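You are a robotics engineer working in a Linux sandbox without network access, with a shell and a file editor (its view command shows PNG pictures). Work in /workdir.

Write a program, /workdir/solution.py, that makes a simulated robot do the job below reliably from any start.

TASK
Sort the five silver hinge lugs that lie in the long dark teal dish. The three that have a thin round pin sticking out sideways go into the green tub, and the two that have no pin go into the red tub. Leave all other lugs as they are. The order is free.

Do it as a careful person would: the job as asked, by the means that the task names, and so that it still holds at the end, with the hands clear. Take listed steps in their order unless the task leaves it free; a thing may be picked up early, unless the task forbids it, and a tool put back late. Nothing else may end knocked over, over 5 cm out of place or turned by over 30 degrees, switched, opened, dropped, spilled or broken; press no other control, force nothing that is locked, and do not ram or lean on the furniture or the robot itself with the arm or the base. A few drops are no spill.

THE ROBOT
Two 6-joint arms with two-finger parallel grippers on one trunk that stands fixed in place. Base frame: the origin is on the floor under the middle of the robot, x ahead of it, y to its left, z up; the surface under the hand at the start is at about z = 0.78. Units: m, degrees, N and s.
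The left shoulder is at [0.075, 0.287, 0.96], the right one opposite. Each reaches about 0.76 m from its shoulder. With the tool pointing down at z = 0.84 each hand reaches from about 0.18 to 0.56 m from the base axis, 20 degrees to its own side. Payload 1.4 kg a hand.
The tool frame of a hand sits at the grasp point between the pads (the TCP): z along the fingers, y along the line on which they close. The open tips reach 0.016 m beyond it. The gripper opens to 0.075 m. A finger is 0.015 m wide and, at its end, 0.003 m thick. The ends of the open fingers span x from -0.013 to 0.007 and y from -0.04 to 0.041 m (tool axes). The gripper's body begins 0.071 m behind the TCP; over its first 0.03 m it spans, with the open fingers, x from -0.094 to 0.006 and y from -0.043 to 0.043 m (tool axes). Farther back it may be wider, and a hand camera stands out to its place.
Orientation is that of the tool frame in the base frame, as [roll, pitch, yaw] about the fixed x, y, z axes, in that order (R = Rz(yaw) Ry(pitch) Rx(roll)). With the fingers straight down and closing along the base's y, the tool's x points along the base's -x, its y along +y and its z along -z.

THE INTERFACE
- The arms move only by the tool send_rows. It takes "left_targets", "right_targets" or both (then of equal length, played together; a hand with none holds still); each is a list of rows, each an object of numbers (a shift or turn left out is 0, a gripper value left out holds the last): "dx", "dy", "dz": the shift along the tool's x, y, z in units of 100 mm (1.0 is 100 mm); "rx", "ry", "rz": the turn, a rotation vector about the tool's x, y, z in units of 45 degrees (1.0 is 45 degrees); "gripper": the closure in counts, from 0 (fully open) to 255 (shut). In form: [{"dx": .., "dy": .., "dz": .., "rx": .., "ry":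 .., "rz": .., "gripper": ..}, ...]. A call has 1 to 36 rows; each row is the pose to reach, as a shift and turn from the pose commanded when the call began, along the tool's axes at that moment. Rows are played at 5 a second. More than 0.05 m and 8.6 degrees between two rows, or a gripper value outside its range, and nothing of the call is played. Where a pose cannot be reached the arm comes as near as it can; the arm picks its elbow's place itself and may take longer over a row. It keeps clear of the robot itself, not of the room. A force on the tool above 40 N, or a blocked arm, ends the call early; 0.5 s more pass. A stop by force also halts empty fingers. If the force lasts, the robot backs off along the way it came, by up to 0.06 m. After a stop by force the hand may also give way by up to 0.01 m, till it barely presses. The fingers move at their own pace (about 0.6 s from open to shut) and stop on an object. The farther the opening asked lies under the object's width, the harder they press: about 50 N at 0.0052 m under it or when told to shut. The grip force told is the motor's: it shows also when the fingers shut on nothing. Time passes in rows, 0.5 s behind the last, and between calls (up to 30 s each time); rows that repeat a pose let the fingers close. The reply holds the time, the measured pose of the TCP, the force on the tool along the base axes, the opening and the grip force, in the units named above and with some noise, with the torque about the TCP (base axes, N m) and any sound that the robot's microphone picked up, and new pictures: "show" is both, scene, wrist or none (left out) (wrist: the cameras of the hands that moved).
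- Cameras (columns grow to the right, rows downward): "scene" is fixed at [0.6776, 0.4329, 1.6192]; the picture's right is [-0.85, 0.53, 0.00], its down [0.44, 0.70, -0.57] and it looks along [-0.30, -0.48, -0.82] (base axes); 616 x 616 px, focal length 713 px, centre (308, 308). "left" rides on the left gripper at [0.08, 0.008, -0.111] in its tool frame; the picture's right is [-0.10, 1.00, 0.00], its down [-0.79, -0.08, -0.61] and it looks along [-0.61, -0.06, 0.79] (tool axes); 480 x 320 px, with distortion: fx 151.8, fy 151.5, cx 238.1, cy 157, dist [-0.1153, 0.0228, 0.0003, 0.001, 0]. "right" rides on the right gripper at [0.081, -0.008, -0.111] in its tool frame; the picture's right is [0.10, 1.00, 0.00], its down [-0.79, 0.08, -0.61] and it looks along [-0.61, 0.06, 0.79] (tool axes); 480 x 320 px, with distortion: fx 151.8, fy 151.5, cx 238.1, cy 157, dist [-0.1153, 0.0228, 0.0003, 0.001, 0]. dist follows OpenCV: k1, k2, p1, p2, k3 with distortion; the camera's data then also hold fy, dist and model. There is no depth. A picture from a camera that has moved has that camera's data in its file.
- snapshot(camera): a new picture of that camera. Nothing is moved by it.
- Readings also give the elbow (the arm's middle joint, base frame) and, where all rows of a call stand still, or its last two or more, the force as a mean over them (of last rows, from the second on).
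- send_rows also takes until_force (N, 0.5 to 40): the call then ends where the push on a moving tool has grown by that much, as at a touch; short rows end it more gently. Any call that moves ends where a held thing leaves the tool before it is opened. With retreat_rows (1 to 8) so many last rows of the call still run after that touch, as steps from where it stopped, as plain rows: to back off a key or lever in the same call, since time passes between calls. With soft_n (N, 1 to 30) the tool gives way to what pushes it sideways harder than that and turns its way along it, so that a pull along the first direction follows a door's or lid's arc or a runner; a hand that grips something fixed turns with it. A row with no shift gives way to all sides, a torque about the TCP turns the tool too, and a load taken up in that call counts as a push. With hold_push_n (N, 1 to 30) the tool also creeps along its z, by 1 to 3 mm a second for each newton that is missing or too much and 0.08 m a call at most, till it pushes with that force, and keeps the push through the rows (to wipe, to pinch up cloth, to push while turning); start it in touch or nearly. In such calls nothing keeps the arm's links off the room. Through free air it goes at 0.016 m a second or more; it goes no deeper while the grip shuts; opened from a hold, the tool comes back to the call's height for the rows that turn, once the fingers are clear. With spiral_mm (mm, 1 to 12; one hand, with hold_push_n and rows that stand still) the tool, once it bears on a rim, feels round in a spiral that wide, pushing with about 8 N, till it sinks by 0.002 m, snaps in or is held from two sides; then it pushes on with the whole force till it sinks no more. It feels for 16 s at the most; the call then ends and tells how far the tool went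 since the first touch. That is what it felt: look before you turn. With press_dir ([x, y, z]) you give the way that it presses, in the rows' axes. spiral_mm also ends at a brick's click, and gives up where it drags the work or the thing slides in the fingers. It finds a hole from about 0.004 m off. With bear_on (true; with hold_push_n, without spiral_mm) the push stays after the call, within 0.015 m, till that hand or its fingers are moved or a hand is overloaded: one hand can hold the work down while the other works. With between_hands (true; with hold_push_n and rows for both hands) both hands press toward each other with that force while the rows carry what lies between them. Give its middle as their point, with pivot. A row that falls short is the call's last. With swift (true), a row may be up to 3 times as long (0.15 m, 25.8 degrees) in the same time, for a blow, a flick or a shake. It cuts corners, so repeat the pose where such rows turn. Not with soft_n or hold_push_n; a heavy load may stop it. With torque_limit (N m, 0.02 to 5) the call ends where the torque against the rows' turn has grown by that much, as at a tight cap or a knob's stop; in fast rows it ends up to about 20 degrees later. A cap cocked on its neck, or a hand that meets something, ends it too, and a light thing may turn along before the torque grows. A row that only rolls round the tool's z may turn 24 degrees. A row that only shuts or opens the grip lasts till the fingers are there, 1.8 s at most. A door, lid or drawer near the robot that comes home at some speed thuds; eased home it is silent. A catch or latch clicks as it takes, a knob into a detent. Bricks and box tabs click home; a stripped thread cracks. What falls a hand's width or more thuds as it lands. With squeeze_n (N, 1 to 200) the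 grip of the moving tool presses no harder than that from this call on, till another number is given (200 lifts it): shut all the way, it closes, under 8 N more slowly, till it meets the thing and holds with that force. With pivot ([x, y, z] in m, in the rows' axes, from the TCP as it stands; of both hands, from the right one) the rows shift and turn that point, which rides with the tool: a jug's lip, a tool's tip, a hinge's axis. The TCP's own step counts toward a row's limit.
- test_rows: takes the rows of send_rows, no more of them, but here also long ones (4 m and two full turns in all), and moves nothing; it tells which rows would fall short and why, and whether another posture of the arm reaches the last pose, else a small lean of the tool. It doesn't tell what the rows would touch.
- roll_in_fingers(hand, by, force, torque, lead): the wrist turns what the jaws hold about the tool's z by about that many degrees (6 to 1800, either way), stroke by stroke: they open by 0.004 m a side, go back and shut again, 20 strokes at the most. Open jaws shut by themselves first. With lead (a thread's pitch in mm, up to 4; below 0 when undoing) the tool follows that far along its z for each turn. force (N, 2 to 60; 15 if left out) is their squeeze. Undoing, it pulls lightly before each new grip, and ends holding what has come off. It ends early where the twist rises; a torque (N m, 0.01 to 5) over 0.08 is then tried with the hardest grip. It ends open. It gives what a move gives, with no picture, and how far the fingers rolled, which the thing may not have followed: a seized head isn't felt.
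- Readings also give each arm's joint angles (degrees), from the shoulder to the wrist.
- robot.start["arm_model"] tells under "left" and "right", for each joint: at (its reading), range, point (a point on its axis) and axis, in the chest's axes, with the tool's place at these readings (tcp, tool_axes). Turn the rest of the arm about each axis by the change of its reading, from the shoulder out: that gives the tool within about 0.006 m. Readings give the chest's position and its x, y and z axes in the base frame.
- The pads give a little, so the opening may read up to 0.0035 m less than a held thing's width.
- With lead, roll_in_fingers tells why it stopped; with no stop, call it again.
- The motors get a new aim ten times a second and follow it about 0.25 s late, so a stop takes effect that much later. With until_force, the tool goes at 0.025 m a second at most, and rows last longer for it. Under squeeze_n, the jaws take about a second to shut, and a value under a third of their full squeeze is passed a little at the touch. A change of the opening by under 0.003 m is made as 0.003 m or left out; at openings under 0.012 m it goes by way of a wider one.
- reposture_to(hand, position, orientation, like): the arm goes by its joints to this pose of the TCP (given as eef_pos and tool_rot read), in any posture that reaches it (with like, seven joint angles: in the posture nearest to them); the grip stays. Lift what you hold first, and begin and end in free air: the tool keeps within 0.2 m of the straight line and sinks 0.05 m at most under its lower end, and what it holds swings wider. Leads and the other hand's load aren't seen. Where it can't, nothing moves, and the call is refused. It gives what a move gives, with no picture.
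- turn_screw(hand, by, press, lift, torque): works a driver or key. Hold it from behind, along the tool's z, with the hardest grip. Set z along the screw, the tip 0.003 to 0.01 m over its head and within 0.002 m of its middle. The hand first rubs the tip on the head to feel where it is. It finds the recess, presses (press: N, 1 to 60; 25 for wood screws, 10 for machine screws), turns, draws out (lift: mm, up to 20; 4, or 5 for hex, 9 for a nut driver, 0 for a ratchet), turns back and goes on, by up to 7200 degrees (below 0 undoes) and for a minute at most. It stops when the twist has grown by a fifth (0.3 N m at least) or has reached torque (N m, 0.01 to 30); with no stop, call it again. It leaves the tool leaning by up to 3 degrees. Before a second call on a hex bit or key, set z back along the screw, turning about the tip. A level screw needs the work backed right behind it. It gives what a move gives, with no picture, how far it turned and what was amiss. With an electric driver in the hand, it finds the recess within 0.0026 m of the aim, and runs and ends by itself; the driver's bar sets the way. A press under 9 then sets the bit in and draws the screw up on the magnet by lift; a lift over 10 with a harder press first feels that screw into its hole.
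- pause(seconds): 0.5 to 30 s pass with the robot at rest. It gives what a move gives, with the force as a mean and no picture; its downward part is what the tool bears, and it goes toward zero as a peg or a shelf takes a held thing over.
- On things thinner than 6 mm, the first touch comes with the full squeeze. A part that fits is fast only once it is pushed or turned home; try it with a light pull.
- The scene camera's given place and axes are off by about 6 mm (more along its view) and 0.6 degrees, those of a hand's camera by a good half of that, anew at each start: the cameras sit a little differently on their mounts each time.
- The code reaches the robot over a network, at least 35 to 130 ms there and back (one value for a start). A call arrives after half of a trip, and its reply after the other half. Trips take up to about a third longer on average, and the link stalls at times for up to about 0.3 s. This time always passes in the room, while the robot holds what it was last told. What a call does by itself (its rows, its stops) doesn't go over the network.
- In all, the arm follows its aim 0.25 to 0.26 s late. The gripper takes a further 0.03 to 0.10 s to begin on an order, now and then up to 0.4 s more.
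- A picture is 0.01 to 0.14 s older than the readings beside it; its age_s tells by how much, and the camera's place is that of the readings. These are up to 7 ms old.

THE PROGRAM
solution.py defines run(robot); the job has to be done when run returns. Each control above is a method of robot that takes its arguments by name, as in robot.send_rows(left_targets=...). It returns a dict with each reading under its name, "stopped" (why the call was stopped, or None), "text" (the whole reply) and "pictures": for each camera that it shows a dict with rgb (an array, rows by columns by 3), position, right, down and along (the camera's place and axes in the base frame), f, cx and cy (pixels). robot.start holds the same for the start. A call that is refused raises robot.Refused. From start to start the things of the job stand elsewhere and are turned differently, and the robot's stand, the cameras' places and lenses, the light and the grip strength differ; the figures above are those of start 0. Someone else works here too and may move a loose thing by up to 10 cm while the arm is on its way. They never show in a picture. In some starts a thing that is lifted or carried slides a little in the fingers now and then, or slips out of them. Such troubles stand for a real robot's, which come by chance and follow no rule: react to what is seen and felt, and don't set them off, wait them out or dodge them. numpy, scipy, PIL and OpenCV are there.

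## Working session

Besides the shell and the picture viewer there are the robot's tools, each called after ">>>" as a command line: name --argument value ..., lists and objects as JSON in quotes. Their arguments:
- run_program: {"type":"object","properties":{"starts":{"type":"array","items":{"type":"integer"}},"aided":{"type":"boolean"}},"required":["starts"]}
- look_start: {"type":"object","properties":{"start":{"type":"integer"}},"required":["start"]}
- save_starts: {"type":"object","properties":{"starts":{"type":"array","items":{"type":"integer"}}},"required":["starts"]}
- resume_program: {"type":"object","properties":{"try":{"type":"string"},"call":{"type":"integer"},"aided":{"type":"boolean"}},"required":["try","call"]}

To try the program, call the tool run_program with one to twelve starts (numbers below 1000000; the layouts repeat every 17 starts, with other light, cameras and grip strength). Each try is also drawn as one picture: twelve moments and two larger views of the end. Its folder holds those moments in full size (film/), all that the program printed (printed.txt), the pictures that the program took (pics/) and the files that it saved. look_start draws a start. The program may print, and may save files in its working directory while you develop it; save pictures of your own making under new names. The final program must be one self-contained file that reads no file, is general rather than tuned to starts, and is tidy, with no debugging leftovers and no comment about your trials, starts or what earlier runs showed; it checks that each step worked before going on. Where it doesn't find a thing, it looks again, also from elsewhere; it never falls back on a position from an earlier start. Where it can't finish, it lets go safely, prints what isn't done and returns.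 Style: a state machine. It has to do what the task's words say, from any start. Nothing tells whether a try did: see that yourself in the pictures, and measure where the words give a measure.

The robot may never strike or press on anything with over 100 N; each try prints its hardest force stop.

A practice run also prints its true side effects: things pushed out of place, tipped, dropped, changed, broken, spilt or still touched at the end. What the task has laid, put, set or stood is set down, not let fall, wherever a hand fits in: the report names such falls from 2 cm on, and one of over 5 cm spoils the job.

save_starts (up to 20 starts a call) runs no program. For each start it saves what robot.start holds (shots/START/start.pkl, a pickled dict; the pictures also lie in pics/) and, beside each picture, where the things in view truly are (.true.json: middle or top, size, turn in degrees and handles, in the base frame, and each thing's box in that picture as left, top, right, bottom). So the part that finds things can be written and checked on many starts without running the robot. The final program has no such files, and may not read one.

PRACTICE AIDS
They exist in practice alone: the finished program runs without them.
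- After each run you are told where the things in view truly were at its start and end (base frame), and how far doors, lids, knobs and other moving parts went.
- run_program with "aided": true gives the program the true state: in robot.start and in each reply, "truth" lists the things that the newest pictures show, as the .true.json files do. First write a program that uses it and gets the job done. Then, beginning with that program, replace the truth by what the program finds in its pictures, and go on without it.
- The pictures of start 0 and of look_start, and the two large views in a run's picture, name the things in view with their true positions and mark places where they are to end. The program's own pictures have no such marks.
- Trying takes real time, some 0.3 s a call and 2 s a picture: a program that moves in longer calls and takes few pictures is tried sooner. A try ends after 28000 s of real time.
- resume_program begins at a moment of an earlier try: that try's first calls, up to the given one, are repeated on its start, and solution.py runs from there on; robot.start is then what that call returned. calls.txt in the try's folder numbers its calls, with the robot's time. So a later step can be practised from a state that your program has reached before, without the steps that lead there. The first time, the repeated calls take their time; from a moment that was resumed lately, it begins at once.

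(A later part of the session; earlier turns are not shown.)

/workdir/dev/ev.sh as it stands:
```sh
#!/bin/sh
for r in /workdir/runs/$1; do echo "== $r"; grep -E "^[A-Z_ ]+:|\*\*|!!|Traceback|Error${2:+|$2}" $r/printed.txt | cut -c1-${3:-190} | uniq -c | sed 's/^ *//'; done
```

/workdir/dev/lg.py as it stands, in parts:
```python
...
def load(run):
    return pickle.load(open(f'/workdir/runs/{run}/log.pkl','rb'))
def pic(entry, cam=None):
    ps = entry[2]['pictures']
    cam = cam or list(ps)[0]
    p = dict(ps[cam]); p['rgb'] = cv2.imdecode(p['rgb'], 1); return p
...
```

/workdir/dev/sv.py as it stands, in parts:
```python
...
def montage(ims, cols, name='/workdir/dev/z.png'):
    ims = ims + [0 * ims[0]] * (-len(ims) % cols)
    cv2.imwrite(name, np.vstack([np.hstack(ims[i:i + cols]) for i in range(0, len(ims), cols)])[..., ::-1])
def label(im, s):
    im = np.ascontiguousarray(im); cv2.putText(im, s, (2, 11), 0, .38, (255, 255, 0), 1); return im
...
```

```bash
cd /workdir && dev/ev.sh '011*' '' 170 | head -90
```

```text
== /workdir/runs/011_start26
1    ** PRACTICE SHIFT approach teal dish [-0.0267  0.0796  0.      0.      0.     -0.1405]
1 APPROACH: the teal dish is no longer where it was
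1    ** PRACTICE MOVE [ 0.0772 -0.0272 -0.004 ]
1 CARRY: practice move
1    ** PRACTICE SHIFT approach teal dish [-0.0186  0.074   0.      0.      0.      0.007 ]
1 APPROACH: the teal dish is no longer where it was
1    ** PRACTICE MOVE [-0.0029 -0.0779 -0.004 ]
1 CARRY: practice move
1    ** MISREAD P+13 [-0.5 13.2  4.6] -29 g258 m0.86 pinless hinge lug 0
1    ** MISREAD P+17 [-0.3 13.6  4.7] -30 g277 m0.87 pinless hinge lug 0
== /workdir/runs/011_start27
1    ** PRACTICE MOVE [ 0.0857 -0.0402 -0.004 ]
1 CARRY: practice move
1    ** PRACTICE MOVE [ 0.0737 -0.0223 -0.004 ]
1 CARRY: practice move
1    !! 228 stopped in row 1 (left hand): the force on the tool passed its limit at 40 N (the readings are from after the stop); the commanded pose is now the measured one
1 GRASP: stopped in row 1 (left hand): the force on the tool passed its limit at 40 N (the readings are from after the stop); the commanded pose is now the measured one
1    ** MISREAD n-9 [ 26.3 -14.2  10.9] -147 up[-0.  -1.  -0.2] g90 m0.89 hinge lug 0
1    ** MISREAD n-7 [ 26.5 -14.6  10.4] -149 up[ 0.  -1.  -0.2] g85 m0.89 hinge lug 0
== /workdir/runs/011_start28
1    ** PRACTICE SHIFT approach teal dish [-0.0316  0.0474  0.      0.      0.      0.1942]
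1 APPROACH: the teal dish is no longer where it was
1    ** PRACTICE SHIFT approach teal dish [-0.0323 -0.0782  0.      0.      0.     -0.0355]
1 APPROACH: the teal dish is no longer where it was
1    ** PRACTICE MOVE [ 0.0765  0.0145 -0.004 ]
1 CARRY: practice move
1    ** PRACTICE MOVE [ 0.0784  0.0554 -0.004 ]
1 CARRY: practice move
1    ** MISSED hinge lug [ 0.4711 -0.052   0.79  ] 90
1    ** MISSED pinless hinge lug [ 0.4542 -0.0478  0.788 ] 0
1 SEARCH_TABLE: a lug shows neither in the vessels nor on the table
1    ** MISSED hinge lug [ 0.4712 -0.0516  0.79  ] 90
1    ** MISSED pinless hinge lug [ 0.4542 -0.0475  0.788 ] 0
1 SEARCH_TABLE: a lug shows neither in the vessels nor on the table
1 NOT DONE: 2 of 3 lugs seen in the green tub.
1 NOT DONE: 1 of 2 lugs seen in the red tub.
== /workdir/runs/011_start35
1    ** TRUE MOVE 14 inspect good tub [ -5. -56.   0.] 1.0
1 GRASP: the fingers shut on nothing
1    ** PRACTICE SHIFT inspect teal dish [-0.0105  0.0724  0.      0.      0.      0.1212]
1 INSPECT: the teal dish is no longer where it was
1    ** MISREAD n-0 [-102.3   15.5    5. ] 9 up[ 0.2 -0.2  1. ] g91 m0.88 hinge lug 0
1    ** PRACTICE SHIFT carry green tub [-0.0399  0.0251  0.      0.      0.      0.0515]
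1 CARRY: the green tub is no longer where it was
1 GRASP: the fingers did not get down beside the lug
1    ** TRUE MOVE 310 grasp dark teal weighing dish [10. -1.  9.] 1.0
1    ** TRUE MOVE 313 grasp dark teal weighing dish [ 1. -2.  0.] 1.0
1 GRASP: the fingers did not get down beside the lug
1    ** TRUE MOVE 318 find_vessels dark teal weighing dish [-15.  -1.  -9.] 2.0
1    ** MISREAD n-15 [-99.3  13.6  10. ] 23 up[ 0.1 -1.  -0.1] g57 m0.75 hinge lug 0
1    ** MISREAD n-5 [-90.6  21.   19.4] -173 up[-0.6 -0.1 -0.8] g64 m0.82 hinge lug 0
1 GRASP: the fingers shut on nothing
1    ** MISREAD P+19 [-102.3   19.7    4.1] 8 up[ 0.1 -0.3  1. ] g96 m0.83 hinge lug 0
1    ** MISREAD P+8 [-102.7   16.9    6.6] 15 up[-0.1 -0.4  0.9] g110 m0.89 hinge lug 0
1    ** TRUE MOVE 398 grasp dark teal weighing dish [7. 0. 8.] 0.0
1    ** TRUE MOVE 410 grasp good tub [ 1. -1.  0.] 1.0
1    ** TRUE MOVE 410 grasp dark teal weighing dish [11. -2.  8.] 11.0
1    ** TRUE MOVE 419 grasp good tub [19. 16.  0.] 1.0
1    ** TRUE MOVE 419 grasp scrap tub [3. 0. 0.] -2.0
1    ** TRUE MOVE 419 grasp dark teal weighing dish [ 5. 77. 19.] 20.0
1    ** PRACTICE MOVE [-0.0268  0.0942 -0.004 ]
1 CARRY: practice move
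1    ** TRUE MOVE 429 survey dark teal weighing dish [-16.  13. -26.] -9.0
1    ** MISREAD n-0 [-97.9  11.   12.5] 30 up[ 0.1 -0.9 -0.3] g86 m0.93 hinge lug 92
1 GRASP: the fingers shut on nothing
1    ** TRUE MOVE 476 survey dark teal weighing dish [4. 2. 0.] -1.0
1    ** TRUE MOVE 518 carry dark teal weighing dish [ 5.  2. -2.] 1.0
1    ** MISREAD P+15 [ 12.7 -18.4   5. ] 48 g209 m0.82 hinge lug 90
1 SEARCH_TABLE: the green tub is no longer where it was
1    ** MISREAD P+1 [  9.8 -19.8  15.9] 64 up[-0.1  0.8 -0.6] g234 m0.84 hinge lug 90
1 SURVEY: the teal dish is no longer where it was
1    ** MISREAD n-0 [  6.8 -23.6   9.7] -20 up[ 0. -1. -0.] g25 m0.98 hinge lug 90
```

```bash
cd /workdir && export OMP_NUM_THREADS=1; grep -v '^ *$' runs/011_start35/printed.txt | awk '/shut on nothing/{print; exit} {print}' | cut -c1-190 | tail -42; python3 - <<'E'
import sys; sys.path.insert(0,'dev')
import lg
for r in ('011_start35','008_start7'):
    L=lg.load(r); print([(i,e[3][:4],e[0][:4],e[2].get('time')) for i,e in enumerate(L[:16])][8:])
E
```

```text
[find_vessels 0-5 cpu=1.4] 
   calibrated True [ 0.0801 -0.0073 -0.11  ]
   align r 1.0 [-14.8 -19.8   2.4  -3.    0.6   0.2] off 31
   align r 1.0 [ 0.6 -3.2 -5.  -0.5 -0.3  0. ] off 4
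   seen teal dish P+21 [75.1  1.3  4.2] -0 g255 m0.97 ; P+20 [-8.6  1.5  4.1] -2 g279 m0.98 ; n-9 [33.4  1.4  4. ] -1 g241 m0.97 ; n-11 [-50.7   1.5   4.1] -1 g256 m0.97 ; P+25 [-92.8   1.6 
[survey 5-11 cpu=9.8] 
   ** TRUE MOVE 14 inspect good tub [ -5. -56.   0.] 1.0
   calibrated True [ 0.0836  0.0086 -0.111 ]
   align l 1.0 [-13.5  -2.3   4.6   1.2   1.7  -0.8] off 19
   align l 0.99 [-1.6  3.5 -7.1  0.1 -0.4 -0.6] off 4
   seen teal dish P+17 [-92.5   0.6   4.4] -1 g245 m0.97 ; n-9 [-50.6   0.    4.9] 1 g207 m0.97
[inspect 11-17 cpu=2.9] 
[plan 17-17 cpu=2.2] P+29 [-92.5   0.6   4.4] -1 g277 m0.96 | left [0.366  0.0814 0.8057] [-24.  14.  -2.] open 0.0155 lw34 clear 3.8 -> green tub
   align l 0.86 [ 3.5  2.9 -4.9  0.2  0.7 -0.5] off 3
[approach 17-20 cpu=0.6] 
   align l 0.9 [ 1.3 -0.7  1.   0.1  0.3 -0. ] off 1
   miss [ 0.   1.  -0.8] calls 4
GRASP: the fingers shut on nothing
[(8, 'surv', 'snap', None), (9, 'surv', 'snap', None), (10, 'surv', 'send', 14.6), (11, 'surv', 'snap', None), (12, 'insp', 'send', 27.9), (13, 'insp', 'send', 31.4), (14, 'insp', 'snap', None), (15, 'insp', 'snap', None)]
[(8, 'surv', 'snap', None), (9, 'insp', 'send', 18.7), (10, 'insp', 'snap', None), (11, 'insp', 'send', 20.4), (12, 'insp', 'snap', None), (13, 'appr', 'send', 36.5), (14, 'appr', 'snap', None), (15, 'appr', 'send', 37.9)]
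```

```bash
cd /workdir && export OMP_NUM_THREADS=1; python3 dev/lg.py t 011_start35 20 32 | grep -v snap | cut -c1-200; cat > dev/zm.py <<'E'
from sv import *
import lg
L = lg.load(sys.argv[1]); ims = []
for c in map(int, sys.argv[2:]):
    while not L[c][2]['pictures']: c += 1
    im = lg.pic(L[c])['rgb']; ims.append(label(cv2.resize(im[70:210, 135:345], None, fx=2.2, fy=2.2, interpolation=cv2.INTER_CUBIC), f'{c} {L[c][3]}'))
    print(c, [(t['name'][:3], t['centre'], t['yaw'], t['tilt']) for t in L[c][2].get('truth', []) if 'lug' in t['name'] and t['centre'][1] < .33 and (t['yaw'] != -90 or t['tilt'])])
montage(ims, 3)
E
python3 dev/zm.py 011_start35 23 28 56
```

```text
20 approach send l 1 [0. 0. 0.] [0.3775, 0.0818, 0.8833] [168.3, 28.0, 175.0] F [0.0, 0.4, -1.0] w 0.0152 0.1 [41.9, 21.1, 0.0, 102.8, 40.1, 116.0, 36.1]
21 grasp send l 1 [ 3.1568 -4.8569  4.0986] [0.3799, 0.0761, 0.8843] [168.5, 29.5, 175.0] F [1.3, -1.5, 1.9] w 0.0152 0.1 [42.6, 21.2, 0.0, 102.9, 38.9, 116.9, 36.5]
22 grasp send l 5 [26.3064 -7.7103 41.0499] [0.3772, 0.0786, 0.8355] [165.6, 25.8, 173.9] F [1.3, -0.6, 1.4] w 0.0152 0.1 [42.5, 28.5, 0.0, 103.8, 35.4, 116.8, 36.8]
24 grasp send l 2 [ 4.0536 -2.6147  6.5046] [0.3767, 0.0772, 0.8272] [165.3, 25.4, 173.6] F [-4.2, 4.1, 1.6] w 0.0152 0.1 [42.7, 29.8, 0.0, 103.8, 34.5, 116.8, 36.8]
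25 grasp send l 2 [ 3.5669 -1.4146  7.0659] [0.3752, 0.0792, 0.8184] [164.6, 24.5, 173.4] F [-0.9, 2.0, 0.6] w 0.0152 0.2 [42.7, 31.2, 0.0, 103.8, 34.3, 116.7, 36.9]
26 grasp send l 1 [-0.7923 -1.8382  1.5301] [0.3789, 0.077, 0.8175] [165.1, 25.1, 173.7] F [2.7, -3.1, 0.4] w 0.0152 0.1 [42.6, 31.5, 0.0, 103.6, 33.4, 116.8, 36.9]
27 grasp send l 2 [ 4.3897 -0.7598  4.0466] [0.3766, 0.0766, 0.8127] [164.6, 24.6, 173.3] F [-1.0, 1.1, 1.5] w 0.0152 0.0 [42.8, 32.2, 0.0, 103.6, 33.4, 116.8, 36.9]
29 grasp send l 1 [0. 0. 0.] [0.3792, 0.0753, 0.8157] [164.8, 24.9, 173.4] F [-0.4, 0.5, 2.6] w 0.0 37.0 [42.7, 32.1, 0.0, 103.0, 33.7, 116.8, 36.8]
30 recover send l 7 [-29.9531  19.5373 -66.8181] [0.3725, 0.0804, 0.8796] [166.1, 27.0, 174.2] F [-0.4, 1.3, -2.3] w 0.0 36.7 [43.0, 22.7, 0.0, 101.6, 42.3, 117.2, 37.3]
31 recover send l 1 [ -5.3462   2.5257 -10.1541] [0.3727, 0.0804, 0.8914] [166.5, 27.5, 174.3] F [0.4, 0.0, -2.3] w 0.0 36.9 [43.0, 21.4, 0.0, 100.6, 44.0, 117.3, 37.2]
23 []
28 []
58 [('hin', [0.403, 0.095, 0.792], -86.0, 0)]
```

View /workdir/dev/z.png

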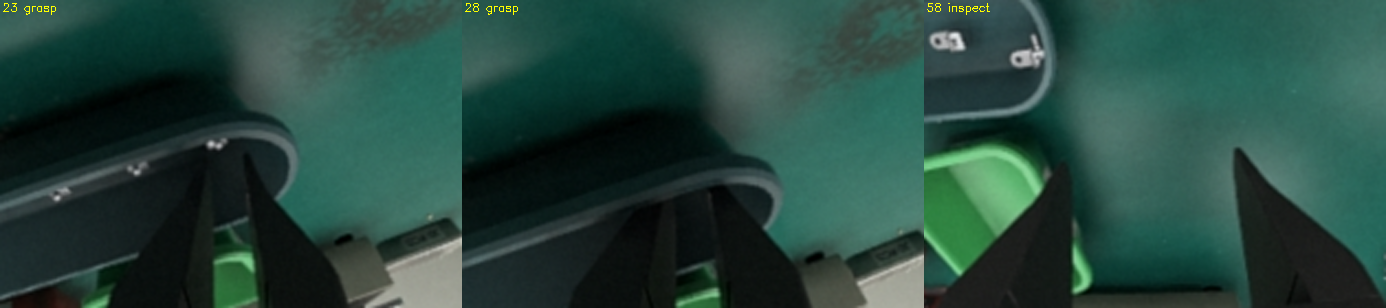

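```bash
cd /workdir && wc -l parts/*.py && cat dev/build.sh && cat parts/e_plan.py
```

```text
  193 parts/a_geometry.py
  151 parts/b_vessel.py
  239 parts/c_lug.py
  277 parts/d_hand.py
  168 parts/e_plan.py
  357 parts/f_machine.py
 1385 total
#!/bin/sh
cd /workdir; cat parts/*.py > dev/main.py; cp dev/main.py solution.py
if [ "$1" != final ]; then cat dev/harness.py >> solution.py; for f in "$@"; do cat dev/$f.py >> solution.py; done; fi
python3 -m py_compile solution.py
# ---------------------------------------------------------------------------------------- planning

RELEASE_GAP = 4 * MM
LEAST_LEEWAY, AMPLE_LEEWAY = 6, 16  # in degrees from the joints' limits


@dataclass
class Plan:
    hand: Hand
    pose: np.ndarray  # of the tool, down at the lug
    opening: float
    held: np.ndarray  # the pose of the lug in the tool frame
    tilt: float  # of the tool, with the lug lying as it did


def tool_turn(yaw, tilt, lean=0.0):
    """The fingers point down, tilted away from the camera and leaning along their closing line."""
    return turn("yxz", (-tilt, lean, yaw)) @ FINGERS_DOWN


class Obstacles:
    def __init__(self, vessels, lugs):
        self.vessels = vessels
        self.tree = cKDTree(np.vstack([lug.points for lug in lugs])) if lugs else None

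    def from_walls(self, points):
        return np.min([vessel.clearance(points).min(-1) for vessel in self.vessels], 0)

    def from_lugs(self, points, enough):
        if self.tree is None:
            return enough
        return min(self.tree.query(points, distance_upper_bound=enough)[0].min(), enough)


def within_reach(rated):
    """The plans of (mark, plan) pairs that their hand reaches, the best first. Stretching costs marks."""
    waiting = []
    for mark, plan in best_first(rated, keep_marks=True)[:600]:
        while waiting and waiting[0][0] >= mark:
            yield waiting.pop(0)[1]
        hand = plan.hand
        leeway = hand.leeway(plan.pose)
        if leeway >= LEAST_LEEWAY and hand.leeway(hand.above(plan.pose, TRAVEL_Z)) >= LEAST_LEEWAY:
            waiting = best_first(waiting + [(mark - max(AMPLE_LEEWAY - leeway, 0) / 2, plan)], keep_marks=True)
    yield from best_first(waiting)


def pinch(points):
    """Where closing fingers meet points given in the tool frame, and a mark for that hold."""
    x, y, z = points.T
    back = np.interp(-z, -FINGER[:, 0], FINGER[:, 1])
    depth = np.minimum.reduce([FINGER[0, 0] - z, FINGER_FRONT - x, 0.67 * (x - back)])
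    between = depth > 0
    if between.sum() < 20:
        return 0.0, 0.0, -np.inf
    low, high = y[between].min(), y[between].max()
    sides = between & (y < low + 0.7 * MM), between & (y > high - 0.7 * MM)
    bite = min(depth[side].max() for side in sides)
    flat = sum(min(side.sum() / 25, 1) for side in sides)
    skew = cKDTree(points[sides[0], ::2]).query(points[sides[1], ::2])[0].min() / max(high - low, MM)
    return low, high, min(bite / MM, 4) + 2 * flat - 4 * skew


def pinches(lug, hand):
    """Ways to pinch the lug as (mark, yaw, tilt, the fingertips' place, width), the best first."""
    points, block = lug.points, from_frame(lug.pose, lug.shape.block_middle)
    floor = lug.vessel.floor if lug.vessel else TABLE_Z
    squarest = heading(lug.pose[:3, np.abs(lug.pose[2, :2]).argmin()])
    found = []
    for yaw, tilt, lift in itertools.product(squarest + np.arange(0, 360, 15), (3, 10, 17, 24, 31), (1.5, 3.5)):
        if abs(wrapped(yaw - hand.bearing(block))) > 115:
            continue
        rotation, ahead = tool_turn(yaw, tilt), turn("z", yaw)[:, 0]
        base = np.append(block[:2], max(floor, block[2] - 8 * MM) + lift * MM)
        corners = [base + ahead * (shift + tilt / 8 - 6) * MM for shift in np.arange(-10, 11, 2)]
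        holds = np.array([pinch((points - corner) @ rotation + FINGER_CORNER) for corner in corners])
        for k in range(1, len(corners) - 1):
            near = holds[k - 1:k + 2]
            low, high = near[:, 0].min(), near[:, 1].max()
            mark = near[:, 2].min() - abs(k - 5) / 4 - abs(tilt - 20) / 20 - (wrapped(yaw) / 60) ** 2 - (high - low) / (8 * MM)
            if np.isfinite(mark):
                found.append((mark, yaw, tilt, corners[k] + rotation[:, 1] * (low + high) / 2, high - low))
    return sorted(found, key=lambda way: -way[0])


def grasp_plans(lug, hand, obstacles, shunned):
    """Grasps that the hand reaches, the best first. Those like a shunned pose come late."""
    rated = []
    for mark, yaw, tilt, corner, width in pinches(lug, hand)[:400]:
        level = tool_turn(yaw, tilt)
        held = np.linalg.inv(frame(corner - level @ FINGER_CORNER, level)) @ lug.pose
        mark -= 4 * sum(np.linalg.norm(pose[:2, 3] - corner[:2]) < 20 * MM
                        and abs(pose[:3, 1] @ level[:, 1]) > 0.94 for pose in shunned)
        for gaps in np.array([(5.5, 5.5), (3.5, 6), (6, 3.5), (2.5, 2.5)]) * MM:
            opening = width + gaps.sum()
            outline = hand_points(round(opening, 3))
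            for lean in (0, -7, 7, -14, 14):
                rotation = tool_turn(yaw, tilt, lean)
                place = corner + level[:, 1] * (gaps[1] - gaps[0]) / 2 + UP * abs(rotation[2, 1]) * width / 2
                pose = frame(place - rotation @ FINGER_CORNER, rotation)
                points = from_frame(pose, outline)
                room = min(obstacles.from_walls(points), obstacles.from_lugs(points[:128], 5 * MM) - MM)
                rating = mark + (room + 2 * min(room, 0) + 0.6 * gaps.min()) / MM - (lean / 8) ** 2
                if room > -4 * MM:
                    rated.append((rating, Plan(hand, pose, opening, held, tilt)))
    return within_reach(rated)


def placing_plan(grasp, lug, vessel, obstacles, shunned):
    """How to set the held lug down in the vessel; None if that is out of reach."""
    hand, shape = grasp.hand, lug.shape
    lug_points, lug_middle = from_frame(grasp.held, shape.corners[::3]), from_frame(grasp.held, shape.middle)
    outline = hand_points(round(grasp.opening, 3))
    spots = from_frame(vessel.pose, grid(np.arange(-90, 91, 12) * MM, np.arange(-18, 19, 12) * MM, [0]))
    spots = spots[vessel.beyond_edge(spots) < -vessel.foot - 15 * MM]
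    bearing = hand.bearing(vessel.middle)
    kept = wrapped(heading(-grasp.pose[:3, 0]) - bearing)
    rated = []
    for twist, tip in itertools.product([kept, *range(-80, 81, 20)], (0, 8, 16, 24, 32)):
        rotation = turn_by(turn("z", bearing)[:, 1] * np.radians(-tip)) @ tool_turn(bearing + twist, grasp.tilt)
        lowest = (np.vstack([lug_points, outline[:128]]) @ rotation[2]).min()
        if (outline[128:] @ rotation[2]).min() < lowest:
            continue
        choices = []
        for spot in spots:
            pose = at_height(frame(spot - rotation @ lug_middle, rotation), vessel.floor - lowest)
            held, fingers = from_frame(pose, lug_points), from_frame(pose, outline)
            walls = min(obstacles.from_walls(fingers), obstacles.from_walls(held) + 3 * MM, 11 * MM)
            apart = obstacles.from_lugs(np.vstack([held, fingers[:128]]), 11 * MM)
            if walls > 2 * MM and apart > 2 * MM:
                rating = (walls + apart - np.linalg.norm(spot - vessel.middle) / 30) / MM - tip / 4 - (abs(twist - kept) + abs(twist)) / 50
                rating -= 8 * sum(np.linalg.norm(step_between(pose, other) * np.repeat([1, 0.05], 3)) < 15 * MM for other in shunned)
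                choices.append((rating, Plan(hand, pose, grasp.opening, grasp.held, grasp.tilt)))
        rated += best_first(choices, keep_marks=True)[:12]
    return next(within_reach(rated), None)


def spots_round(point, radius):
    return point + grid(*[np.linspace(-radius, radius, 3)] * 2, [0])


def viewing_poses(hand, spots, vessel, obstacles):
    """Poses, well apart and the best first, from which the camera sees the spots and the vessel's rim."""
    view, target = hand.first_view, spots.mean(0)
    well_within = ndimage.binary_erosion(view.clear, iterations=5)
    well_within[:22] = False
    bearing, rim = hand.bearing(target), vessel.ring(vessel.lip, vessel.height)[::3]
    offsets = grid(np.arange(-0.22, 0.01, 0.02), np.arange(-0.08, 0.09, 0.04), (0.19, 0.22, 0.25))
    rated = []
    for eye in target + offsets @ turn("z", bearing).T:
        rays = eye - spots
        unhidden = obstacles.from_walls(spots[:, None] + rays[:, None] * np.linspace(0.02, 0.3, 30)[:, None]) > 0
        detail = unhidden * unit(rays)[:, 2] ** 2 / np.linalg.norm(rays, axis=1)
        for yaw, tilt in itertools.product((0, bearing / 2, bearing), (0, 10, 20, 30, 40)):
            rotation = tool_turn(yaw, tilt)
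            pose = frame(eye - rotation @ hand.mount[:3, 3], rotation)
            tips = from_frame(pose, FINGER_CORNER)
            if tips[2] > TABLE_Z + (0.089 if vessel.beyond_edge(tips) < 20 * MM else 0.12):
                view.pose = pose @ hand.mount
                mark = (detail * view.shows(spots, well_within)).mean() * view.shows(rim, well_within).mean()
                rated.append((mark, (eye, pose)))
    eyes = []
    for eye, pose in best_first(rated):
        if all(np.linalg.norm((eye - other)[:2]) > 0.06 for other in eyes) and hand.leeway(pose) >= LEAST_LEEWAY:
            eyes.append(eye)
            yield pose
```

```bash
cd /workdir && cat parts/f_machine.py
```

```text
# ------------------------------------------------------------------------------- the state machine

WANTED = {True: 3, False: 2}  # how many lugs have a pin, and how many have none
WORK_CENTRE, WORK_REACH = np.array([0.5, 0, TABLE_Z]), 0.36
STRAY = 0.11  # how far a lug may bounce or be moved
PATCH = 0.11  # the size of the patches in which the table is searched
MOST_SETBACKS = 20
MOST_STEPS = 300


class State(enum.Enum):
    FIND_VESSELS = enum.auto()
    SURVEY = enum.auto()
    CHOOSE = enum.auto()
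    INSPECT = enum.auto()
    PLAN = enum.auto()
    APPROACH = enum.auto()
    GRASP = enum.auto()
    CARRY = enum.auto()
    SET_DOWN = enum.auto()
    VERIFY = enum.auto()
    SEARCH_TABLE = enum.auto()
    RECOVER = enum.auto()
    FINISH = enum.auto()
    DONE = enum.auto()


class Sorter:
    """Each state is the method of the same name; it returns the next state or raises a Setback."""

    def __init__(self, robot):
        self.robot = robot
        self.hands = [Hand(robot, "left"), Hand(robot, "right")]
        self.hand = self.hands[0]  # the one at work; the other one is parked
        self.aligned = set()  # the hands whose error has been measured against the vessels
        self.vessels = self.dish, self.green, self.red = make_vessels()
        self.to_survey = [self.dish]  # vessels whose contents have to be looked at afresh
        self.lugs = []
        self.lug = self.target = self.grasping = self.placing = None
        self.failed_poses = []
        self.trail = []  # places where the dish has stood or one of its lugs has been carried
        self.mishap = WORK_CENTRE  # where to begin looking for a missing lug
        self.searched = []
        self.verified = False
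        self.setbacks = 0

    def run(self):
        state = State.FIND_VESSELS
        for steps in itertools.count():
            if self.setbacks >= MOST_SETBACKS or steps >= MOST_STEPS:
                state = State.FINISH
            try:
                state = getattr(self, state.name.lower())()
            except (Setback, self.robot.Refused) as setback:
                print(f"{state.name}: {setback}")
                self.setbacks += 1
                state = State.DONE if state is State.FINISH else State.RECOVER
            if state is State.DONE:
                return self.report()

    # States

    def find_vessels(self):
        """Find the dish and the tubs or, with a lug in the hand, the vessel that it is to go into."""
        self.aligned.clear()
        missing = [self.target] if self.hand.holds else list(self.vessels)
        for view, doubt in self.overviews():
            for vessel in list(missing):
                seen = vessel.locate(view, WORK_CENTRE, WORK_REACH, doubt)
                if seen is not None:
                    self.relocate(vessel, vessel.grounded(seen, view.eye))
                    missing.remove(vessel)
            if not missing:
                self.trail += list(self.dish.ring(self.dish.foot, 0)[::8, :2])
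                return State.CARRY if self.hand.holds else State.SURVEY
        raise Setback(f"the {missing[0].name} is not to be seen")

    def survey(self):
        while self.to_survey:
            vessel = self.to_survey[0]
            self.examine(vessel, vessel.ring(vessel.foot + 5 * MM, 10 * MM)[::6])
            self.to_survey.pop(0)
        return State.CHOOSE

    def choose(self):
        misplaced = [lug for lug in self.lugs if lug.vessel is not self.tub_for(lug)]
        if not misplaced:
            return State.VERIFY
        self.lug = min(misplaced, key=lambda lug: (lug.failures, -lug.middle[1]))
        return State.INSPECT

    def inspect(self):
        """Make sure of the chosen lug's kind and pose from close by."""
        self.examine(self.lug.vessel, spots_round(self.lug.middle, 12 * MM))
        if self.lug not in self.lugs:
            raise Setback("the lug is no longer where it was")
        return State.CHOOSE if self.lug.vessel is self.tub_for(self.lug) else State.PLAN

    def plan(self):
        """Find a hand that can take the lug to its tub, or else to the dish, which both hands reach."""
        lug, obstacles = self.lug, self.obstacles()
        for target in (vessel for vessel in (self.tub_for(lug), self.dish) if vessel is not lug.vessel):
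            for hand in self.nearest_hands(target.middle):
                for grasp in itertools.islice(grasp_plans(lug, hand, obstacles, self.failed_poses), 2):
                    if placing_plan(grasp, lug, target, obstacles, self.failed_poses):
                        self.grasping, self.target = grasp, target
                        return State.APPROACH
        raise Setback("there is no way to take the lug")

    def approach(self):
        plan, hand = self.grasping, self.use(self.grasping.hand)
        hand.travel(hand.above(plan.pose, TRAVEL_Z), WIDE_OPEN)
        self.check_lug(self.align(self.landmark(self.lug.middle)))
        hand.grip(plan.opening)
        return State.GRASP

    def grasp(self):
        plan, hand = self.grasping, self.hand
        self.verified, self.searched = False, []
        hand.descend(plan.pose)
        self.check_lug(self.realign(self.landmark(self.lug.middle)))
        hand.ease_down(plan.pose, 1.2 * MM)
        if np.linalg.norm(hand.way_down(plan.pose)) > 4 * MM:
            self.shun(plan.pose, "the fingers did not get down beside the lug")
        hand.grip(0)
        if not hand.holds:
            self.shun(plan.pose, "the fingers shut on nothing")
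        return State.CARRY

    def carry(self):
        hand = self.hand
        hand.rise(TRAVEL_Z)
        self.check_hold()
        self.placing = placing_plan(self.grasping, self.lug, self.target, self.obstacles(), self.failed_poses)
        if self.placing is None:
            raise Setback(f"the {hand.side} hand cannot reach into the {self.target.name}")
        self.trail += list(np.linspace(hand.pose[:2, 3], self.placing.pose[:2, 3], 6))
        hand.travel(hand.above(self.placing.pose, TRAVEL_Z))
        self.align(self.target)
        self.check_hold()
        return State.SET_DOWN

    def set_down(self):
        plan, hand = self.placing, self.hand
        hand.descend(plan.pose)
        self.realign(self.target)
        hand.ease_down(plan.pose, 3 * MM)
        if hand.way_down(plan.pose)[2] < -(10 + 6 * min(self.lug.failures, 3)) * MM:
            self.shun(plan.pose, f"the lug did not get down to the floor of the {self.target.name}")
        self.lug.pose, self.lug.vessel = hand.pose @ plan.held, self.target
        self.release()
        self.to_survey = [self.target]
        return State.SURVEY

    def verify(self):
        """Look into all vessels once more, and count."""
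        if not self.verified:
            self.verified, self.to_survey = True, [self.green, self.dish, self.red]
            return State.SURVEY
        return State.FINISH if len(self.lugs) >= sum(WANTED.values()) else State.SEARCH_TABLE

    def search_table(self):
        """Look for a missing lug on the next patch of the table."""
        spots = self.dish.middle + grid(*[np.arange(-4, 5) * PATCH] * 2, [0]) + (PATCH / 2, 0, 0)
        spots = [spot for spot in spots[self.near_trail(spots)]
                 if all(np.linalg.norm(spot - other) > PATCH / 2 for other in self.searched)]
        if not spots:
            self.searched = []
            self.setbacks += MOST_SETBACKS // 2
            raise Setback("a lug shows neither in the vessels nor on the table")
        spot = min(spots, key=lambda spot: np.linalg.norm(spot - self.mishap))
        self.searched.append(spot)
        self.examine(None, spots_round(spot + UP * 6 * MM, PATCH / 2))
        return State.CHOOSE

    def recover(self):
        """Try again with a lug that is still held, later by putting it back; else look at everything anew."""
        hand = self.hand
        self.mishap = at_height(hand.pose, TABLE_Z)[:3, 3]
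        if self.lug:
            self.lug.failures += 1
        hand.rise(TRAVEL_Z)
        if hand.holds:
            self.target = self.dish if self.lug.failures % 4 == 3 else self.tub_for(self.lug)
        else:
            self.to_survey = [self.green, self.red, self.dish]
        return State.FIND_VESSELS

    def finish(self):
        """Put down what is still held in the nearest vessel, and take the hands away."""
        hand = self.hand
        if hand.holds:
            middle = self.landmark(hand.pose[:3, 3]).middle
            pose = frame(middle + UP * 26 * MM, tool_turn(0, 28))
            hand.rise(TRAVEL_Z)
            hand.travel(hand.above(pose, TRAVEL_Z))
            hand.descend(pose)
            hand.ease_down(pose, 3 * MM)
            self.release()
        self.park(hand)
        return State.DONE

    def report(self):
        for tub, wanted in ((self.green, WANTED[True]), (self.red, WANTED[False])):
            right = sum(lug.vessel is tub is self.tub_for(lug) for lug in self.lugs)
            print(f"{'Done' if right == wanted else 'NOT DONE'}: {right} of {wanted} lugs seen in the {tub.name}.")
        for lug in self.lugs:
            if lug.vessel is not self.tub_for(lug):
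                place = f"in the {lug.vessel.name}" if lug.vessel else "on the table"
                print(f"NOT DONE: a lug for the {self.tub_for(lug).name} was last seen {place}.")

    # What is where

    def tub_for(self, lug):
        return self.green if lug.shape.pinned else self.red

    def obstacles(self):
        return Obstacles(self.vessels, [lug for lug in self.lugs if lug is not self.lug])

    def nearest_hands(self, point):
        return sorted(self.hands, key=lambda hand: np.linalg.norm(hand.shoulder - point))

    def landmark(self, point):
        return min(self.vessels, key=lambda vessel: vessel.beyond_edge(point))

    def near_trail(self, points):
        """Whether a lug from the dish could have got to these points. Lugs elsewhere are left alone."""
        return level_distance(points, self.trail) < STRAY

    def relocate(self, vessel, pose):
        for lug in self.lugs:
            if lug.vessel is vessel:
                lug.pose = pose @ np.linalg.inv(vessel.pose) @ lug.pose
        vessel.pose = pose

    def take_stock(self, expected, found):
        """Replace the expected lugs by those found, keeping what is known of each, and settle their kinds."""
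        unseen = list(self.lugs)
        for lug in found:
            twin = next((twin for twin in unseen if np.linalg.norm(twin.middle - lug.middle) < 15 * MM), None)
            if twin:
                twin.pose, twin.pin_evidence = lug.pose, lug.pin_evidence + twin.pin_evidence / 2
                unseen.remove(twin)
            else:
                self.lugs.append(lug)
        self.lugs = [lug for lug in self.lugs if not (lug in expected and lug in unseen)]
        left = dict(WANTED)
        for lug in sorted(self.lugs, key=lambda lug: -abs(lug.pin_evidence)):
            pinned = bool(lug.pin_evidence > 0)
            if left[pinned] <= 0 < left[not pinned]:
                pinned = not pinned
            left[pinned] -= 1
            lug.shape = SHAPES[pinned]

    # Looking

    def scene_view(self):
        picture = self.robot.snapshot(camera="scene")["pictures"]["scene"]
        return View(picture, camera_pose(picture))

    def overviews(self):
        """Views of the whole workplace, one after another: with the arms here or there, then from the hands."""
        if self.hand.holds:
            hands = [self.hand]
            yield self.scene_view(), DOUBT_IN_SCENE
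            yield self.hand.look(), DOUBT_ON_ARRIVAL
        else:
            hands = sorted(self.hands, key=lambda hand: hand is not self.hand)
            for hand in hands:
                hand.travel(hand.home, WIDE_OPEN)
            first = self.scene_view()
            for hand in hands:
                self.park(hand)
            yield first, DOUBT_IN_SCENE
            yield self.scene_view(), DOUBT_IN_SCENE
        for hand, share in itertools.product(hands, (0.2, 0.8)):
            place = (hand.shoulder[0] + 0.34, share * hand.shoulder[1], TABLE_Z + 0.17)
            self.use(hand).travel(frame(place, tool_turn(0, 15)))
            yield hand.look(), DOUBT_ON_ARRIVAL

    def examine(self, vessel, spots):
        """Look at spots in a vessel, or on the table, from several sides and note the lugs that show."""
        middle = spots.mean(0)
        landmark, hand = vessel or self.landmark(middle), self.use(self.nearest_hands(middle)[0])
        views = []
        for pose in itertools.islice(viewing_poses(hand, spots, landmark, self.obstacles()), 3 if self.setbacks else 2):
            hand.travel(pose, WIDE_OPEN)
            views.append(self.align(landmark))
        if not views:
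            raise Setback(f"the {hand.side} hand cannot get a view of {middle[:2].round(3)}")
        chart = self.chart(vessel, views, middle)
        region = vessel.beyond_edge(chart.plane) < -vessel.foot / 2 if vessel else self.near_trail(chart.plane)
        found = chart.lugs(region & (level_distance(chart.plane, spots) < 55 * MM))
        expected = [lug for lug in self.lugs if lug.vessel is vessel and level_distance(lug.middle, spots) < 45 * MM]
        self.take_stock(expected, found)

    def chart(self, vessel, views, middle):
        return vessel_map(vessel, views) if vessel else table_map(self.vessels, views, middle, PATCH)

    def align(self, vessel):
        """Take a picture with the hand, and correct the hand's pose by where the rim shows in it."""
        hand = self.hand
        if hand.opening > 0.9 * WIDE_OPEN and not hand.calibrated:
            hand.calibrate()
        view = hand.look()
        seen = vessel.locate(view, vessel.middle, 0.13, DOUBT_ON_ARRIVAL)
        if seen is None:
            raise Setback(f"the rim of the {vessel.name} does not show")
        change = step_between(vessel.pose, seen) / (1 if hand in self.aligned else 2)
        if np.linalg.norm(change[:2]) > 30 * MM or abs(change[5]) > np.radians(8):
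            raise Setback(f"the {vessel.name} is no longer where it was")
        hand.correct(view, vessel.pose, seen)
        self.aligned.add(hand)
        return view

    def realign(self, vessel):
        """Do the same after a short move, where little can have changed and less of the rim may show."""
        view = self.hand.look()
        share, seen = vessel.fit(view, vessel.pose, DOUBT_ON_THE_SPOT)
        if share < LEAST_RIM_SHARE / 2 or np.linalg.norm(seen[:3, 3] - vessel.middle) > 15 * MM:
            raise Setback(f"the rim of the {vessel.name} does not show where it was")
        if share > LEAST_RIM_SHARE:
            self.hand.correct(view, vessel.pose, seen)
        return view

    def check_lug(self, view):
        if self.chart(self.lug.vessel, [view], self.lug.middle).lacks(self.lug):
            raise Setback("the lug is no longer where it was")

    # Moving

    def park(self, hand):
        hand.rise(TRAVEL_Z)
        place = (hand.shoulder[0] + 0.24, 1.1 * hand.shoulder[1], TABLE_Z + 0.2)
        hand.travel(frame(place, tool_turn(0, 10)), WIDE_OPEN)

    def use(self, hand):
        if hand is not self.hand:
            self.park(self.hand)
            self.hand = hand
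        return hand

    def check_hold(self):
        if not self.hand.holds:
            raise Setback("the lug is no longer between the fingers")

    def shun(self, pose, reason):
        self.failed_poses.append(pose)
        raise Setback(reason)

    def release(self):
        self.hand.grip(self.hand.opening + 2 * RELEASE_GAP)
        self.hand.rise(TRAVEL_Z)


def run(robot):
    Sorter(robot).run()
```

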